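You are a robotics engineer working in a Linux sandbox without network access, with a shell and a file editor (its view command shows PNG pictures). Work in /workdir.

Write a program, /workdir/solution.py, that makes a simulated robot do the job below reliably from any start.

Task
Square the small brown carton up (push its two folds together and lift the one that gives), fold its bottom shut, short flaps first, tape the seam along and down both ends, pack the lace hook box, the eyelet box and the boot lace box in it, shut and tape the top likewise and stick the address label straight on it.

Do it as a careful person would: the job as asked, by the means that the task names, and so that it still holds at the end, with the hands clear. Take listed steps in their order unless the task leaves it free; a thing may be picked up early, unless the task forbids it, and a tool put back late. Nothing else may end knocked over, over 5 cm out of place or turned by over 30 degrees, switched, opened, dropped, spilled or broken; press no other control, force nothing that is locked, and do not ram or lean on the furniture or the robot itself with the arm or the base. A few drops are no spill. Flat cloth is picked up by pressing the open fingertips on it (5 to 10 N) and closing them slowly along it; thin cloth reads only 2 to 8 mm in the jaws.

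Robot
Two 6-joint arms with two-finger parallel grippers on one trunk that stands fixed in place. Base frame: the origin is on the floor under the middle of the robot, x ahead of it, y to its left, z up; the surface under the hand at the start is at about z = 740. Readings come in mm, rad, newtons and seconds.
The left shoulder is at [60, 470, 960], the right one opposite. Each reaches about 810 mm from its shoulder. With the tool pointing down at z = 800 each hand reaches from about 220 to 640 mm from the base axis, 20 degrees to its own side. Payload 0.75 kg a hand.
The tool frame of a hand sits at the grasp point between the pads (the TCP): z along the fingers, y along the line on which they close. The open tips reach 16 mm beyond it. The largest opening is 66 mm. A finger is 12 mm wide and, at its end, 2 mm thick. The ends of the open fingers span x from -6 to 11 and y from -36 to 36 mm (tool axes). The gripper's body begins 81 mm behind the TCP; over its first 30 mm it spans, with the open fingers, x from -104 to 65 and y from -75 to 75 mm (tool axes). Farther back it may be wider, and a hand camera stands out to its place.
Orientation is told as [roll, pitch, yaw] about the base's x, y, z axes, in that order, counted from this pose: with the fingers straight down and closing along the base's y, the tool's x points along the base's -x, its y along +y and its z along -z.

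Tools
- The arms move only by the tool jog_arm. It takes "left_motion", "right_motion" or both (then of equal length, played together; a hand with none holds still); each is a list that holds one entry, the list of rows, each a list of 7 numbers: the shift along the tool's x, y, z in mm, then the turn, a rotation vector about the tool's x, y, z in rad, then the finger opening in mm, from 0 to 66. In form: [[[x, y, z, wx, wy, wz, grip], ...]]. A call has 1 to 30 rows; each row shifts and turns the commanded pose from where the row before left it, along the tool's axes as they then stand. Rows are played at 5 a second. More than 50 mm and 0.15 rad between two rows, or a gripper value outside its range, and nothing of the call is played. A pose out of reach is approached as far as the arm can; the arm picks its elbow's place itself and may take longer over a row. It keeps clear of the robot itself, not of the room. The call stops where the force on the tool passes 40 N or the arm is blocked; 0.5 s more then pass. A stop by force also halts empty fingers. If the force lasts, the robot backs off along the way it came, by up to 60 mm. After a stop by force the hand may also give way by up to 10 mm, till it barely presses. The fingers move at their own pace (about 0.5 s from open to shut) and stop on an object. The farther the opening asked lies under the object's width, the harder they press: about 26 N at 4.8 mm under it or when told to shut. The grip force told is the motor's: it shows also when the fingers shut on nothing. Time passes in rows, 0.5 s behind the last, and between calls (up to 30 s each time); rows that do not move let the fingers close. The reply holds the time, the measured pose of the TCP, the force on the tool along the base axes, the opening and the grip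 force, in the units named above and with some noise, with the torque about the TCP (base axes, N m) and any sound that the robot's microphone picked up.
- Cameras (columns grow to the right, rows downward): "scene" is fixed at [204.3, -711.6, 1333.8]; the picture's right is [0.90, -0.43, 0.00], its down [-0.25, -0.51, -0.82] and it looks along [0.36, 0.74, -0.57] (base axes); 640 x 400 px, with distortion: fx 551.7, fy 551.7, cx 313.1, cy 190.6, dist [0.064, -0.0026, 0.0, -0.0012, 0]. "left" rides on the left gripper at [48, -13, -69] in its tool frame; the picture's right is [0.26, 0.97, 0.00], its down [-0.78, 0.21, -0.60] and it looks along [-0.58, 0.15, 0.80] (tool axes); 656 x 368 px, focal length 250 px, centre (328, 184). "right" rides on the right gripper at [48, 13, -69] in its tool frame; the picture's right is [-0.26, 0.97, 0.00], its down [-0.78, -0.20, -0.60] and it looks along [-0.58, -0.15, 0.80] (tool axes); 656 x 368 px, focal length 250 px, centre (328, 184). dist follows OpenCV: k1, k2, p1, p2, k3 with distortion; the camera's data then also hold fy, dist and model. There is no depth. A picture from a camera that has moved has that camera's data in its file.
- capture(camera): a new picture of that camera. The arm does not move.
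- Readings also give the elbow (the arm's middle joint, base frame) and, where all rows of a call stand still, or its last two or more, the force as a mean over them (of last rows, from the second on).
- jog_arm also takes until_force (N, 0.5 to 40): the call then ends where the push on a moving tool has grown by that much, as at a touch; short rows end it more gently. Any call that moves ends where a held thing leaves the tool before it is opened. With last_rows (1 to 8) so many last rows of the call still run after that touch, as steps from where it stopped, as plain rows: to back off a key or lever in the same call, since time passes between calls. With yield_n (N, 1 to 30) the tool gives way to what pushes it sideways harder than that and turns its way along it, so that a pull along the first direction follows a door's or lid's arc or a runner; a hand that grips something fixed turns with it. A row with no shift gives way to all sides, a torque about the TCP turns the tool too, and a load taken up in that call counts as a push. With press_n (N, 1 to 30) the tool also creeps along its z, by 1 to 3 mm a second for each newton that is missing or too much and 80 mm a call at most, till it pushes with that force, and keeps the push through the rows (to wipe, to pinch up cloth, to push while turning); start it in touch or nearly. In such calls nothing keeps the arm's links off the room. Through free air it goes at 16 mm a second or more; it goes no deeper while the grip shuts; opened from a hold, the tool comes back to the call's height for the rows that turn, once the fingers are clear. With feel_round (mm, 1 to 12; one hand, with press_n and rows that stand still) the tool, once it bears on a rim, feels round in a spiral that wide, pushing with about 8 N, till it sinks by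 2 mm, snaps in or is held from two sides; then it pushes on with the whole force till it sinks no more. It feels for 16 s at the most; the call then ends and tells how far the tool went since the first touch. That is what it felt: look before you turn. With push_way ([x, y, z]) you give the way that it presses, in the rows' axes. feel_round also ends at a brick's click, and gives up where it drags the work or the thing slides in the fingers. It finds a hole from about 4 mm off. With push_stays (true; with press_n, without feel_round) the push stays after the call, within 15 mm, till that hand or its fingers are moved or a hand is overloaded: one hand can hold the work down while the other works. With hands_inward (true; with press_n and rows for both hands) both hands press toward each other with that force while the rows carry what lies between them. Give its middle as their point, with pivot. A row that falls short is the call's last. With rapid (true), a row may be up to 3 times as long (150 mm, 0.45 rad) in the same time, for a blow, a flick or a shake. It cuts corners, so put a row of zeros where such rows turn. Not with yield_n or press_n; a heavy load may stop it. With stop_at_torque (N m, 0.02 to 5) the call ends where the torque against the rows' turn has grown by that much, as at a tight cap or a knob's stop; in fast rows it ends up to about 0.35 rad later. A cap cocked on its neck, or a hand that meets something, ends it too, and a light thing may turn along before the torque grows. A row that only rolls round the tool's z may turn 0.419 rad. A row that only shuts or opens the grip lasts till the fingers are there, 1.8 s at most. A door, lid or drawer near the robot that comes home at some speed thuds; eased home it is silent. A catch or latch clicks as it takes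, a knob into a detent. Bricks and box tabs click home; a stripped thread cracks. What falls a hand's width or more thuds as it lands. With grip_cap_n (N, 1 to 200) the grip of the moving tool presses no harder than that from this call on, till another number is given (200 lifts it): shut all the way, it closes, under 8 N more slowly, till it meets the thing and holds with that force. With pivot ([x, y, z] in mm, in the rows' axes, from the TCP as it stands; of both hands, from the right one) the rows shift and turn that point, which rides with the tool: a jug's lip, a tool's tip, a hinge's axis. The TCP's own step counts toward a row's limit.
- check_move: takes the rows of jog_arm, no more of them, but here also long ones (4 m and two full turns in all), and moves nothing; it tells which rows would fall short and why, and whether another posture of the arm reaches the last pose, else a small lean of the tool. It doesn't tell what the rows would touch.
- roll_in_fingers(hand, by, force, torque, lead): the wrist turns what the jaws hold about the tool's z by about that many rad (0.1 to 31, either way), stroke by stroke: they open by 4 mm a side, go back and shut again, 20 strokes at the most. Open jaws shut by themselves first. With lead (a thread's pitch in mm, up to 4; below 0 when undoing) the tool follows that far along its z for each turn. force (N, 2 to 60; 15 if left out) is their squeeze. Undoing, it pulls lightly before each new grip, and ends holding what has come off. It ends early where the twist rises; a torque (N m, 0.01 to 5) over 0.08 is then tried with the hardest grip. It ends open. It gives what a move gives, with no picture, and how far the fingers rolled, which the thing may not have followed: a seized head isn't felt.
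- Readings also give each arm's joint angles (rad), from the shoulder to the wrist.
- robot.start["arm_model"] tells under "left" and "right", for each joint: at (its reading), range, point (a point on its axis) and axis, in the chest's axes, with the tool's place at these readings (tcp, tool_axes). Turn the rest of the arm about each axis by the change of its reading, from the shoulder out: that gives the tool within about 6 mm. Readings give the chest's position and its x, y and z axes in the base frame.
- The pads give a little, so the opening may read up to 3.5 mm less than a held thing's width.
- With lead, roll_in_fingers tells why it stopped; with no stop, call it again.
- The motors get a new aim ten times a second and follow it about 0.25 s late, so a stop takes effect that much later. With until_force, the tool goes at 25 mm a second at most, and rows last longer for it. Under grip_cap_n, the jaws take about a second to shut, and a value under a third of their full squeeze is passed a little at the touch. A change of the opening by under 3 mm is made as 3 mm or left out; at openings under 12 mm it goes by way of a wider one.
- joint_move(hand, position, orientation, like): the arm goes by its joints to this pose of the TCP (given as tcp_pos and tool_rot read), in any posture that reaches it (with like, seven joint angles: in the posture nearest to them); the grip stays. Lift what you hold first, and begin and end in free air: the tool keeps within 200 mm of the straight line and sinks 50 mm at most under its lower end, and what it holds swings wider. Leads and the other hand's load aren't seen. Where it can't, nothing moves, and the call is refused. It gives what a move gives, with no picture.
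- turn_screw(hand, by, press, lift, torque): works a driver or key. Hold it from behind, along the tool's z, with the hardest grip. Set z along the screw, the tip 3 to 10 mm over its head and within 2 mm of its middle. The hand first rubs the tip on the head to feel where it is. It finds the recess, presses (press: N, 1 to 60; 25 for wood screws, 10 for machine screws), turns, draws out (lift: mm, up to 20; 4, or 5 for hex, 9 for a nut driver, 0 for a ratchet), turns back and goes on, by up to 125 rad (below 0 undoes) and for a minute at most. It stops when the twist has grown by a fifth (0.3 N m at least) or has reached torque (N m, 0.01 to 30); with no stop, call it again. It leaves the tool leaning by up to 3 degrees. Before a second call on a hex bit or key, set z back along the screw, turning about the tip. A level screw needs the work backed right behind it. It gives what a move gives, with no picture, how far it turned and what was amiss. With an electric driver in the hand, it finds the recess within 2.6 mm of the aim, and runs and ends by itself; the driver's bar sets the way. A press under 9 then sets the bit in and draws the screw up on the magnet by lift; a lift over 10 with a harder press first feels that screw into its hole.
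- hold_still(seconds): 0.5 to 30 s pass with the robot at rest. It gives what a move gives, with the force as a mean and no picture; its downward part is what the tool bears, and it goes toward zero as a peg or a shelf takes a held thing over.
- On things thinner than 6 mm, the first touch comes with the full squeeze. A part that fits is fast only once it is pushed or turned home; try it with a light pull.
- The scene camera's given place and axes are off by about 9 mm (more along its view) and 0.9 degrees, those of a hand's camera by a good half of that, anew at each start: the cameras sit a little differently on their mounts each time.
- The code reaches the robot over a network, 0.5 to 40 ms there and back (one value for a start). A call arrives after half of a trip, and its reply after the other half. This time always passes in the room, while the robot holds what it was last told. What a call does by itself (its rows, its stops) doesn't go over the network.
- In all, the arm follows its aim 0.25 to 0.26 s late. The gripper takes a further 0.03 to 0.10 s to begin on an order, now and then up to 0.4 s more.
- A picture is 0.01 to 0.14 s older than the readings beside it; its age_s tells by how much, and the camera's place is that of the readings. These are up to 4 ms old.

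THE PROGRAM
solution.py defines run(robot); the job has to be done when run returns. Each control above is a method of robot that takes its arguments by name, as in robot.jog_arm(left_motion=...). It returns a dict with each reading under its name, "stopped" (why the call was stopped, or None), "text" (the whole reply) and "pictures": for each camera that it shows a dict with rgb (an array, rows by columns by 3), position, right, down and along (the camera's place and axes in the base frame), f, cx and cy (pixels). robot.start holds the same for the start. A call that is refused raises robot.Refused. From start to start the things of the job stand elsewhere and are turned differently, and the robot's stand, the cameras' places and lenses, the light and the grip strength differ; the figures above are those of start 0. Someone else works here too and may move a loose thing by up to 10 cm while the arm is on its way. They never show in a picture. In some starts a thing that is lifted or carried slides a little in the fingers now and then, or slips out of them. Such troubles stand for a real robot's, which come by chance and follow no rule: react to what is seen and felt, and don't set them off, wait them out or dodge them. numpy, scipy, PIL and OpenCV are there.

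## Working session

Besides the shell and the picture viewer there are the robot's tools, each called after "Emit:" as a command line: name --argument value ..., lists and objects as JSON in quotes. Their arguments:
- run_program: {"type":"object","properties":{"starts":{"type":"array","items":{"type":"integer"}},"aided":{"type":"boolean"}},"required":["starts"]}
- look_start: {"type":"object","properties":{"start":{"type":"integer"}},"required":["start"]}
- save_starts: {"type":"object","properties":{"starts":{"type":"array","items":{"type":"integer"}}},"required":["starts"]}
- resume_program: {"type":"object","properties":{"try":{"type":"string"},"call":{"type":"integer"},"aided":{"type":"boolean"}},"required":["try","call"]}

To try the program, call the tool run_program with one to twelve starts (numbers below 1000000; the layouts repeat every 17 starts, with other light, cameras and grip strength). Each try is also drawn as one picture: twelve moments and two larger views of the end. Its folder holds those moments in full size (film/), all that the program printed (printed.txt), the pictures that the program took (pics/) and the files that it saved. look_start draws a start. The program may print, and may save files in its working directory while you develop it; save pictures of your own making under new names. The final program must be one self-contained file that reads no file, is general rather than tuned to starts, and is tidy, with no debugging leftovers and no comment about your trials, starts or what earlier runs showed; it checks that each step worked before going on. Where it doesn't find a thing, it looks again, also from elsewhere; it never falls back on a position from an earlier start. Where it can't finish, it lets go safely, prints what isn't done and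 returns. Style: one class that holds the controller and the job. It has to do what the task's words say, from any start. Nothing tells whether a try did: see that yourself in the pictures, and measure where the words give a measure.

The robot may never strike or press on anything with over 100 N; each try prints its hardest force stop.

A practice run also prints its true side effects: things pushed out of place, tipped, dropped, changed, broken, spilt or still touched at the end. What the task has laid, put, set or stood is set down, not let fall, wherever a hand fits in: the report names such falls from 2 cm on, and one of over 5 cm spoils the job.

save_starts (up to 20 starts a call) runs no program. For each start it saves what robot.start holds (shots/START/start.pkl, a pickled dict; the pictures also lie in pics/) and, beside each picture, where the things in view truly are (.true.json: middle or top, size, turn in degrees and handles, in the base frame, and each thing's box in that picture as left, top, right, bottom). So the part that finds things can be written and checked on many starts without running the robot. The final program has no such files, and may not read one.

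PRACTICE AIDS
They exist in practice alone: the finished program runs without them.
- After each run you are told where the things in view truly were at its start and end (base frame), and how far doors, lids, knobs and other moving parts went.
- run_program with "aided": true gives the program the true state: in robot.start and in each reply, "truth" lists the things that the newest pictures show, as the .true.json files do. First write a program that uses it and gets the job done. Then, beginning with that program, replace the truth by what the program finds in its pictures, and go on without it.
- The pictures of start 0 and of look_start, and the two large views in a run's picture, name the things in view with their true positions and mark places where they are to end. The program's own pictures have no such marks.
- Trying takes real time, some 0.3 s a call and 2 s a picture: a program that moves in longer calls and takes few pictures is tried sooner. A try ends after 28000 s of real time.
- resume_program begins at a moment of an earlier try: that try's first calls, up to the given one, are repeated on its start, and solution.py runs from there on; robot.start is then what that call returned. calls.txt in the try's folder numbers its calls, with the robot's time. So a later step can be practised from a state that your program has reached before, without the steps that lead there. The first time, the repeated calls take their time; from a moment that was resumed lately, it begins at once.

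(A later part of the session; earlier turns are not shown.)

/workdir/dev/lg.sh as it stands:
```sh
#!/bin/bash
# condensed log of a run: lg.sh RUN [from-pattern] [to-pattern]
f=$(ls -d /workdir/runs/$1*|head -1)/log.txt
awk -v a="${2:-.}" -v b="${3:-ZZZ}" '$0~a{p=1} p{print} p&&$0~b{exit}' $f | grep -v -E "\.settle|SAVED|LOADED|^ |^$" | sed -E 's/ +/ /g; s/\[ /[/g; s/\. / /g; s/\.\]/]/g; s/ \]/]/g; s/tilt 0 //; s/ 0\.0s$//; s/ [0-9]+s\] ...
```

```bash
cd /workdir; W=250 dev/lg.sh 075 "shut_long_flaps:1287" | sed -E 's/L tip[^R]*R tip/R/; s/\{left.*\}//'
```

```text
[283] .shut_long_flaps:1287 L tip[316.5 -205.3 927.7] m[2 -0.7 12.6] F[-9 17 3] TRUE [368.4 -183.8 861] -147.0 tilt 90 W 87.4 
[284] .shut_long_flaps:1288 L tip[318.6 -221.5 929.9] m[-1.2 -1.4 14.8] F[-12 20 3] 
[285] .shut_long_flaps:1289 L tip[319.6 -220 917.1] m[-0.2 0.1 2] F[10 -16 18] TRUE [368.4 -183.8 861] -147.0 tilt 90 W 87.4 
[289] measure carton [2, 3] from [367.5 -183.8 33.2 86.8 90 90 90 90] to [364.8 -181.4 33.9 86 106.4 91 94.9 90] sup 0.87 sh 0.99 TRUE [369.4 -184.8 861] -147.0 tilt 90 W 87.4 
[289] choose right (35,) room 11 [-19 7 161 -12 -44 3]
[293] measure tape gun [4] from [472.2 -544.3 -8.7 769] to [470.6 -542.2 -8.5 769] sup 0.51 sh 0.91 TRUE [472.0, -548.0, 769.0] -10.0 tilt 0
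[294] .fetch_gun:1327 R[390.3 -547.5 763.8] m[-1.8 0.8 0] F[-3 0 8] TRUE [369.4 -184.8 861] -147.0 tilt 90 W 87.4 
[296] .fetch_gun:1329 R[410.9 -550.9 753.7] m[1 0 -0.1] F[-5 0 8] 
[297] .fingers:465 R[410.8 -551.2 752.6] m[0.9 -0.3 -1.2] F[-4 -0 6] w21.8 g32.7 
[298] .fetch_gun:1334 R[410.4 -548.4 841.8] m[0.4 2.5 -2] F[4 0 -17] w21.7 g32.0 ROLLER[-36.6 -487.6 -69.8] turned[-1.1 -1.3 -0.4] axle[3.6 57.1] 
[301] !! jog_arm [right hand out of reach, approached as far as the arm can: row 3 (row 3: joint 4 at its end (1 is at the shoulder); short by 36.0 mm and 0.157 rad)] [0.7 -1.1 16] [-10 -1.6 -10]
[305] align [5] [3.9] sup 0.46 [497.0, -100.0, 1063.0]
[306] .run_tape:1370 R[476.8 -103.7 868] m[-0 2.3 1.5] F[-16 -10 -12] w21.7 g33.1 ROLLER[134.8 6.8 -44.8] turned[-1 1.2 -0] axle[2.3 -1] 
[308] !! jog_arm [heard: rip] [0.1 0.2 16.7] [25.4 16.6 3.5]
[308] .run_tape:1373 R[447.1 -123.8 861.4] m[-13.6 -6.9 -5.1] F[25 17 4] w21.7 g32.7 ROLLER[116 -4.4 -51.1] turned[0.5 1.2 0.3] axle[-4 -1.8] TRUE [353.6 -188.9 861] -144.0 tilt 90 W 87.4 {leftB: 9
[309] .wait 50.0 21.7 32.7 TRUE [353.6 -188.9 861] -144.0 tilt 90 W 87.4 
[310] !! jog_arm [heard: rip] [0 0.7 15.7] [-12.2 -7.1 -13.4]
[310] .run_tape:1375 R[446.4 -126 911] m[-14.2 -9.1 -3.5] F[-12 -7 -13] w21.7 g33.3 ROLLER[114.7 -6.3 -1.2] turned[-1.1 1.1 0.4] axle[-2.8 -1.5] 
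[311] .run_tape:1375 R[456.5 -118.8 930.2] m[-1.2 0.1 -2.3] F[21 13 8] w21.7 g32.6 ROLLER[127.1 -6.7 17.6] turned[-1.2 1.2 0.4] axle[-0.6 -1] 
[312] .run_tape:1375 R[444.4 -128.3 928] m[0.8 0 -2.5] F[16 9 6] w21.7 g32.8 ROLLER[111.5 -6.4 16.3] turned[-0.3 1.1 0.5] axle[-1.3 -0.9] 
[313] !! jog_arm [heard: rip] [-0.4 0.3 15.9] [17.7 11.4 7.2]
[313] .run_tape:1375 R[446 -135.5 912.2] m[4.9 -5.5 -14.3] F[18 11 7] w21.9 g32.7 ROLLER[113.1 -14.1 1.5] turned[-1.1 1.1 1.7] axle[-0.6 0.1] 
[314] .run_tape:1375 R[419.3 -161.6 897] m[3 -14.8 -29.5] F[22 15 -0] w23.3 g32.9 ROLLER[114.8 -18.1 -11.7] turned[-1.7 1.3 6.8] axle[-0 0.9] TRUE [337.5 -200.5 864] -145.0 tilt 90 W 87.4 {l
[315] .run_tape:1379 R[410.8 -161.8 897.1] m[-5.5 -15 -29.4] F[14 10 2] w22.8 g33.0 ROLLER[116.6 -12.6 -9.2] turned[-0.7 1.8 6.6] axle[-1.7 -1] TRUE [328.5 -205.5 861] -145.0 tilt 90 W 87.
[316] .run_tape:1379 R[405.7 -166.2 893.7] m[-10.6 -19.5 -32.8] F[9 5 -0] w21.7 g33.0 ROLLER[116.2 -8.6 -19.3] turned[1.7 1.9 1.3] axle[-2.9 -1.9] TRUE [308.4 -219.2 861] -146.0 tilt 90 W 87.4 
[317] .run_tape:1379 R[405.4 -166.4 893.6] m[-10.9 -19.7 -32.9] F[8 5 -1] w21.7 g33.0 ROLLER[116.1 -9.1 -20.3] turned[1.7 1.9 1] axle[-3 -1.9] TRUE [307.4 -219.2 861] -146.0 tilt 90 W 87.4 {le
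[318] .run_tape:1379 R[404.9 -166.8 893.3] m[-11.4 -20 -33.2] F[7 4 -2] w21.7 g32.8 ROLLER[116.1 -9.1 -20.3] turned[1.7 1.9 1.1] axle[-3 -1.9] 
[319] .run_tape:1380 R[404.7 -166.6 893.5] m[-11.5 -19.9 -33] F[7 5 -2] w21.7 g32.4 ROLLER[115.3 -8.5 -20.3] turned[1.8 1.9 1] axle[-3 -1.9] 
[320] !! jog_arm [heard: rip, rip] [0.2 -0.5 10.5] [6.9 4 8.4]
[320] .run_tape:1381 R[344.1 -204.4 909.2] m[-4.1 -11.8 -17.3] F[7 4 8] w24.7 g33.0 ROLLER[97.7 -8.9 13.1] turned[-11.3 -3.1 9.1] axle[14.1 9.9] TRUE [293.6 -237.8 861] -154.0 tilt 90 W 87.4 {le
[321] !! jog_arm [heard: rip, rip] [-1.2 0.6 12.6] [4.2 4.9 8.4]
[321] .run_tape:1381 R[275.9 -245.8 904.6] m[-12.6 -13.1 -21.9] F[4 5 8] w24.6 g32.9 ROLLER[15.4 -17.5 12.4] turned[-11.8 -3.2 9.1] axle[12.7 10] 
[322] .run_tape:1382 R[282.2 -232.7 923.3] m[-3.8 1.6 -3.2] F[3 -3 -6] w21.9 g33.0 ROLLER[1.8 -7.9 11.6] turned[-2.4 -2.4 1.1] axle[8.3 3.1] 
[323] .run_tape:1382 R[262.3 -247.9 928.3] m[-1.2 1.5 1.8] F[5 3 2] w21.7 g33.0 ROLLER[-25.2 -13.3 14.8] turned[-2.1 -2.3 0.4] axle[7.7 3] 
[324] !! jog_arm [heard: snap, rip] [-1.3 -0.5 12.4] [4.2 -0.3 8.4]
[324] .run_tape:1382 R[271.1 -241.8 921.8] m[7.5 7.6 15.3] F[4 -0 8] w21.7 g33.6 ROLLER[-10.9 -11.2 11.5] turned[-0.9 -2.4 1.6] axle[7.4 3] 
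[325] .run_tape:1382 R[283.3 -235.6 922.9] m[14.3 10.2 20.4] F[-5 -4 1] w21.7 g32.3 ROLLER[0.7 -11.8 11.3] turned[-1.4 -2.5 0.9] axle[8 4] 
[326] !! jog_arm [heard: rip] [-0.5 0.4 11.7] [2.6 -4.4 10.9]
[326] .run_tape:1382 R[292.3 -227 904.6] m[23.4 18.8 40.1] F[3 -4 11] w23.0 g33.3 ROLLER[27.4 -6.8 12.7] turned[-0.7 -3.3 7.3] axle[7.5 5] 
[327] .run_tape:1387 R[272.4 -235.7 894.5] m[19.7 21 34] F[-8 -6 6] w25.6 g32.9 ROLLER[26.3 -25.8 14.5] turned[-13.6 -8.8 10.6] axle[13.1 17.6] 
[328] .run_tape:1387 R[250.9 -255.9 959.3] m[-1.8 0.8 -0.2] F[-5 1 -12] w21.7 g28.2 ROLLER[-40.4 -41.6 45.7] turned[-3.8 -8.3 -0.9] axle[6.7 8.9] TRUE [294.6 -237.8 861] -154.0 tilt 90 W 87.4 {l
[329] .run_tape:1388 L tip[341.7 -134 932.8] m[2.7 2 5.7] F[2 -8 -5] ROLLER[-39.3 -41.6 47] turned[-3.9 -8.4 -0.4] axle[6.5 8.9] 
[331] !! jog_arm [heard: snap] [1.8 -2 -5.4] [0.3 1.3 2.4]
[334] .return_gun:1399 R tip[603 -614.2 785.5] m[-0.2 -1.2 1.5] F[-3 1 7] w21.7 g28.4 ROLLER[113.4 -482.9 -107.3] turned[-3.9 -3 -1.7] axle[-0.3 57.1] 
[337] .return_gun:1401 R tip[604.1 -612.5 767.9] m[0.9 0.5 -1.1] F[-1 1 7] w21.7 g28.5 ROLLER[116.5 -482.2 -132.9] turned[4.1 -2.4 -1.4] axle[-4.4 57.1] 
[338] .fingers:465 R tip[411.8 -550.5 753.9] m[1.1 0.5 -0.8] F[-3 3 5] 
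[339] .return_gun:1404 R tip[393 -547 764] m[0.1 1.4 -0.7] F[4 -0 -12] 
[340] .return_gun:1405 R tip[380.6 -545.3 836.8] m[-0.5 1.3 -2.8] F[6 -0 -13] 
[350] measure carton [6, 7, 8] from [364.8 -181.4 33.9 86 106.4 91 94.9 90] to [292.1 -235.8 27.3 87.8 90.7 85.9 86.2 83.1] sup 0.79 sh 0.99 TRUE [294.3 -237.9 861] -154.0 tilt 90 W 87.2 
[351] ===== turn
[352] WHY [base#1/s20@3/19]
[352] choose left None room 4 [78 37 99 25 -38 -17]
[356] .turn_over:1452 R[338.5 -324.5 846.1] m[0.8 -0.4 0.1] F[-7 1 5] w56.7 g0.2 TRUE [294.3 -237.9 861] -154.0 tilt 90 W 87.2 
[360] .turn_over:1454 R[326 -302.9 845.7] m[-0.7 -0.1 -0.3] F[9 -2 -8] w56.7 g0.1 
[361] .turn_over:1455 R[326 -300.4 846.6] m[-0.2 1.5 0.6] F[16 -12 -9] w56.9 g1.1 TRUE [295.5 -238.4 862] -153.0 tilt 90 W 87.2 
[362] .turn_over:1456 R[325.8 -301 870.3] m[-0.4 0.9 2.3] F[16 -11 -9] w56.9 g0.4 TRUE [294.5 -239.4 882] -153.0 tilt 88 W 87.2 
[364] .turn_over:1457 R[398.7 -268.8 829.6] m[-0.8 -1.4 -0.9] F[-4 -11 4] w56.9 g0.2 TRUE [311.8 -73.6 836] 25.0 tilt 98 W 87.2 
[365] .turn_over:1458 R[398.9 -268.1 806.9] m[-0.6 -0.7 -0.6] F[-3 -12 6] w56.9 g0.6 TRUE [372.4 -202.5 813] 25.0 tilt 98 W 87.2 
[366] .turn_over:1459 R[400 -268.2 805.8] m[0.5 -0.8 -1.7] F[-7 -2 5] w56.7 g0.1 TRUE [372.4 -202.5 811] 25.0 tilt 98 W 87.2 
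[367] .turn_over:1460 R[406.4 -284.7 808.3] m[-1.5 0.8 -0.2] F[-10 2 5] w56.7 g0.0 TRUE [372.5 -200.9 792] 26.0 tilt 90 W 87.2 
[368] .turn_over:1463 L tip[327.7 -114.7 937.3] m[-0.4 -0.3 -1.2] F[3 -9 -8] 
[369] .turn_over:1463 R tip[408 -284.7 938.4] m[0.2 0.8 -0.1] F[9 0 -6] w56.7 g0.1 
[378] measure carton [9, 10, 11] from [368 -200 25 90 0 0 0 0] to [368.4 -198.3 25.8 92.2 1.2 1.2 1.3 1.2] sup 0.91 sh 0.98 TRUE [372.5 -200.9 792] 26.0 tilt 90 W 87.2 
[379] ===== shift2
[379] choose right (0,) room 91 [32 10 95 -1 75 7]
[381] measure carton [12] from [368.4 -198.3 25.8 92.2 1.2 1.2 1.3 1.2] to [374.6 -199.7 25.8 98.3 3.7 -38.6 -2.6 1.2] sup 0.78 sh 0.99 TRUE [372.5 -200.9 792] 26.0 tilt 90 W 87.2 
[382] .carry_by_flap:1147 R tip[405.4 -263 862.7] m[0.2 0.2 -1.8] F[2 1 5] 
[386] .fingers:465 R tip[407.5 -263.2 867.8] m[2.2 -0 3.4] F[-9 -5 1] w2.4 g33.3 TRUE [374.5 -204.9 792] 26.0 tilt 90 W 87.2 
[387] .carry_by_flap:1151 R tip[418.6 -222.4 893.2] m[1.1 0.9 0.7] F[-10 -8 -3] w2.3 g32.5 TRUE [367.6 -191.4 804] 52.0 tilt 84 W 87.2 
[388] .set_down:454 R tip[418.2 -222 893.1] m[0.7 1.3 0.7] F[-5 -5 1] w2.3 g33.2 TRUE [365.6 -191.4 804] 52.0 tilt 84 W 87.2 
[391] .set_down:457 R tip[416.5 -222.9 883.8] m[-1 0.5 -0.7] F[-0 1 4] w2.3 g32.7 TRUE [364.6 -192.4 794] 52.0 tilt 84 W 87.2 
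[392] .set_down:457 R tip[416.7 -222.5 881.7] m[-0.8 0.8 1.3] F[2 2 5] w2.3 g32.9 TRUE [365.6 -191.4 792] 52.0 tilt 84 W 87.2 
[393] .set_down:457 R tip[416.8 -223.1 877.4] m[-0.6 0.3 0.9] F[1 2 5] w2.3 g33.2 TRUE [363.6 -190.4 792] 52.0 tilt 86 W 87.2 
[394] .set_down:457 R tip[416.9 -222.9 874.2] m[-0.5 0.4 1.8] F[2 2 5] w2.3 g33.3 TRUE [362.6 -189.4 792] 52.0 tilt 87 W 87.2 
[395] .set_down:457 R tip[416.9 -222.4 869.9] m[-0.5 0.9 1.4] F[2 2 6] w2.3 g33.0 TRUE [361.6 -188.4 792] 52.0 tilt 89 W 87.2 
[396] .set_down:457 R tip[417.3 -222.7 867.5] m[-0.2 0.7 3] F[6 4 12] w2.3 g33.3 TRUE [360.6 -187.4 792] 52.0 tilt 90 W 87.2 
[397] .set_down:457 R tip[417.7 -222.7 867.3] m[0.3 0.7 6.9] F[2 3 19] w2.3 g32.6 TRUE [361.6 -187.4 793] 52.0 tilt 90 W 87.2 
[398] .set_down:459 R tip[417.6 -222.8 867.5] m[0.1 0.5 4.1] F[0 2 0] w2.3 g32.9 
[399] .fingers:465 R tip[417.2 -223 867.6] m[-0.2 0.3 4.2] F[1 1 -2] TRUE [360.6 -187.4 792] 52.0 tilt 90 W 87.2 
[400] .shift_carton:1183 R tip[412.9 -222 944.2] m[-0.5 -1.9 0.9] F[0 -1 -6] 
[407] measure carton [13, 14, 15] from [362 -180 52 98.3 3.7 -38.6 -2.6 1.2] to [357.6 -184.3 52.2 92.2 2.7 2 1.3 0.8] sup 0.91 sh 0.98 TRUE [360.6 -187.4 792] 52.0 tilt 90 W 87.2 
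[408] ===== pack0
[412] measure carton [16, 17] from [357.6 -184.3 52.2 92.2 2.7 2 1.3 0.8] to [358.2 -183.7 52.3 91.9 2.3 3.6 1.1 14.7] sup 0.93 sh 0.99 TRUE [360.6 -187.4 792] 52.0 tilt 90 W 87.2 
[412] choose left (0, 70, 0, 2) room 15 [56 7 124 -26 42 77]
[414] measure lace hook box [18] from [311.1 207.4 3.4 749] to [311.1 206.4 3.7 749] sup 1.00 sh 0.64 TRUE [316.0, 203.0, 766.0] -86.0 tilt 0
[415] .pick:1479 L tip[314.2 207.1 790] m[0 0.5 -0] F[3 -3 5] 
[416] .pick:1481 L tip[313.7 206.3 764.1] m[-0.4 -0.4 -0.9] F[2 -2 6] 
[417] .fingers:465 L tip[313.7 206.3 763.8] m[-0.4 -0.3 -1.2] F[0 -0 8] w49.5 g32.5 
[418] .pick:1486 L tip[311.2 208.2 831.2] m[-3 1.6 -3.8] F[-0 0 -11] w49.5 g33.4 
[420] .pass_on:1513 L tip[461.1 1.8 761.3] m[-1.9 1.8 -4.7] F[3 -5 2] w49.5 g33.0 
[422] .pass_on:1515 L tip[463.9 -2.1 757.5] m[0.9 -2.1 2.5] F[2 -3 3] w49.5 g33.2 
[423] .fingers:465 L tip[464 -1.3 756] m[1 -1.3 1] F[-8 12 2] 
[424] .pass_on:1518 L tip[461.9 -1.4 846] m[-1 -1.4 1] F[-2 1 -8] 
[425] choose right (0, 66, 20, -4) room 21 [54 55 41 -21 70 59]
[427] measure lace hook box [19] from [460 0 0 740] to [459.4 -0.5 0.3 740] sup 0.96 sh 0.60 TRUE [466.0, -4.0, 757.0] -90.0 tilt 0
[428] .pick:1479 R tip[484.8 1.1 785.1] m[1.1 1.5 -2.2] F[4 3 3] 
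[432] .pick:1481 R tip[482 -1.1 763.2] m[-1.7 -0.7 0.9] F[-4 -7 3] 
[436] .fingers:465 R tip[483.3 -0.5 761.1] m[-0.4 -0.1 -1.1] F[-7 -10 5] w49.5 g33.4 
[437] .pick:1486 R tip[481.2 1.7 830.4] m[-2.4 2.1 -1.8] F[3 5 -8] w49.5 g32.9 
[437] choose right 1 room 74 [37 13 93 23 82 -110]
[440] .pack:1543 R tip[325.1 -170.3 890.4] m[0.9 -0.3 -0.4] F[1 2 3] w49.5 g33.1 
[441] .pack:1544 R tip[306.9 -184.1 830.6] m[0.8 -0.5 -0.1] F[2 1 2] w49.5 g32.7 
[442] .pack:1546 R tip[305.3 -183.2 774.6] m[-0.8 0.4 0.4] F[2 1 2] w49.5 g33.0 
[443] .fingers:465 R tip[305.1 -182.6 773.5] m[-1 1.1 -0.7] F[4 3 3] TRUE [361.6 -187.4 792] 52.0 tilt 90 W 87.2 
[444] .pack:1551 R tip[306.1 -182.2 832.7] m[-0.1 1.5 2] F[-1 -1 -6] 
[445] .pack:1551 R tip[325.4 -168.9 893.5] m[1.2 1.2 2.8] F[0 1 -7] 
[446] .pack:1551 R tip[325.5 -170.2 963.4] m[1.3 -0.1 2.7] F[0 0 -6] 
[448] measure lace hook box [20] from [324.8 -199.1 142.3 749] to [319.8 -199.1 142.6 749] sup 1.00 sh 0.86 TRUE [324.0, -202.0, 765.0] 52.0 tilt 0
[449] ===== pack1
[453] measure carton [21, 22] from [358.2 -183.7 52.3 91.9 2.3 3.6 1.1 14.7] to [358.2 -184 52.4 92.2 2.7 3.7 0.9 13.5] sup 0.94 sh 0.93 TRUE [361.6 -187.4 792] 52.0 tilt 90 W 87.2 
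[453] choose left (0, 70, 0, 2) room 8 [62 20 105 -24 49 80]
[455] measure eyelet box [23] from [319.6 117.6 3.1 749] to [316.7 119.5 3.6 749] sup 1.00 sh 0.84 TRUE [321.0, 117.0, 765.0] -86.0 tilt 0
[456] .pick:1479 L tip[319.5 120.1 785.8] m[-0.1 0.4 -1.2] F[2 -3 6] 
[457] .pick:1481 L tip[318.3 120.1 760.3] m[-1.4 0.3 -1.7] F[2 -2 5] 
[461] .fingers:465 L tip[321.1 118.1 762.9] m[1.4 -1.6 0.9] F[6 -11 -0] w49.4 g32.8 
[462] .pick:1486 L tip[319.5 121 829.8] m[-0.2 1.3 -2.2] F[2 -4 -8] w49.4 g33.2 
[464] .pass_on:1513 L tip[461 -0.7 759] m[-2 -0.7 -4] F[3 -4 4] w49.4 g33.4 
[468] .pass_on:1515 L tip[465.2 -3.5 760.9] m[2.2 -3.5 8.9] F[-5 7 4] w49.4 g33.1 
[469] .fingers:465 L tip[466.3 -3.1 761.1] m[3.3 -3.1 9.1] F[-11 16 2] 
[470] .pass_on:1518 L tip[465.5 -1.2 849.4] m[2.5 -1.2 7.4] F[-2 2 -7] 
[471] choose right (0, 66, 18, -4) room 18 [54 55 42 -21 69 59]
[473] measure eyelet box [24] from [460 0 0 740] to [444.3 -1.7 -0.5 740] sup 0.64 sh 0.77 TRUE [466.0, -6.0, 756.0] -90.0 tilt 0
[473] choose right (0, 66, 18, -4) room 14 [56 52 49 -21 67 62]
[475] measure eyelet box [25] from [444.3 -1.7 -0.5 740] to [459.1 -2.1 -0.3 740] sup 0.82 sh 0.63 TRUE [466.0, -6.0, 756.0] -90.0 tilt 0
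[475] choose right (0, 66, 18, -4) room 18 [54 54 43 -21 69 60]
[477] measure eyelet box [26] from [459.1 -2.1 -0.3 740] to [441.9 -2.1 0.1 740] sup 0.64 sh 0.76 TRUE [466.0, -6.0, 756.0] -90.0 tilt 0
[477] choose right (0, 66, 18, -4) room 12 [56 51 50 -21 66 62]
[479] measure eyelet box [27] from [441.9 -2.1 0.1 740] to [459.1 -2.2 -0.4 740] sup 0.82 sh 0.63 TRUE [466.0, -6.0, 756.0] -90.0 tilt 0
[479] EXC Traceback (most recent call last):
RuntimeError: the eyelet box does not stay in its place
[479] END real 297
```

```bash
cd /workdir; ls; wc -l src/* dev/*.py
```

```text
dev
pics
runs
shots
solution.py
src
start0
tmp
   305 src/10_head.py
   319 src/20_motion.py
   211 src/30_vision.py
   131 src/40_survey.py
   218 src/50_square.py
   280 src/60_shut.py
   155 src/70_pack.py
    14 dev/an1.py
    13 dev/an2.py
    18 dev/an3.py
    20 dev/an4.py
    11 dev/an5.py
    10 dev/an6.py
    24 dev/an7.py
    30 dev/base0.py
    31 dev/base1.py
     8 dev/bx.py
    68 dev/cal.py
    38 dev/cal2.py
   135 dev/ctl.py
    19 dev/e1.py
    11 dev/e10.py
    11 dev/e11.py
    12 dev/e12.py
    14 dev/e13.py
     6 dev/e14.py
    16 dev/e15.py
    12 dev/e16.py
    14 dev/e17.py
    14 dev/e18.py
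    13 dev/e19.py
    22 dev/e2.py
     7 dev/e20.py
    12 dev/e21.py
     9 dev/e22.py
     3 dev/e23.py
    15 dev/e24.py
    15 dev/e25.py
     3 dev/e26.py
    12 dev/e27.py
     3 dev/e28.py
    20 dev/e29.py
     9 dev/e3.py
     9 dev/e30.py
     7 dev/e31.py
    10 dev/e32.py
     8 dev/e4.py
     8 dev/e5.py
    12 dev/e6.py
    22 dev/e7.py
    13 dev/e8.py
    16 dev/e9.py
     4 dev/ed.py
    13 dev/errs.py
    17 dev/fl.py
     4 dev/g1.py
    39 dev/gun.py
   120 dev/harness.py
     6 dev/j1.py
    15 dev/j2.py
    14 dev/j3.py
    45 dev/kin.py
    36 dev/kin_inc.py
     3 dev/known.py
    12 dev/lay.py
     5 dev/lb.py
    46 dev/mock.py
    32 dev/off.py
     9 dev/og.py
    24 dev/pk.py
    10 dev/pre.py
    29 dev/reach1.py
    27 dev/reach2.py
    31 dev/reach3.py
    17 dev/sheet.py
     6 dev/sq.py
    41 dev/st.py
     5 dev/t1.py
    12 dev/t2.py
    10 dev/t3.py
    13 dev/t4.py
    16 dev/t5.py
    11 dev/t6.py
    15 dev/t7.py
    12 dev/t8.py
     4 dev/t9.py
  3119 total
```

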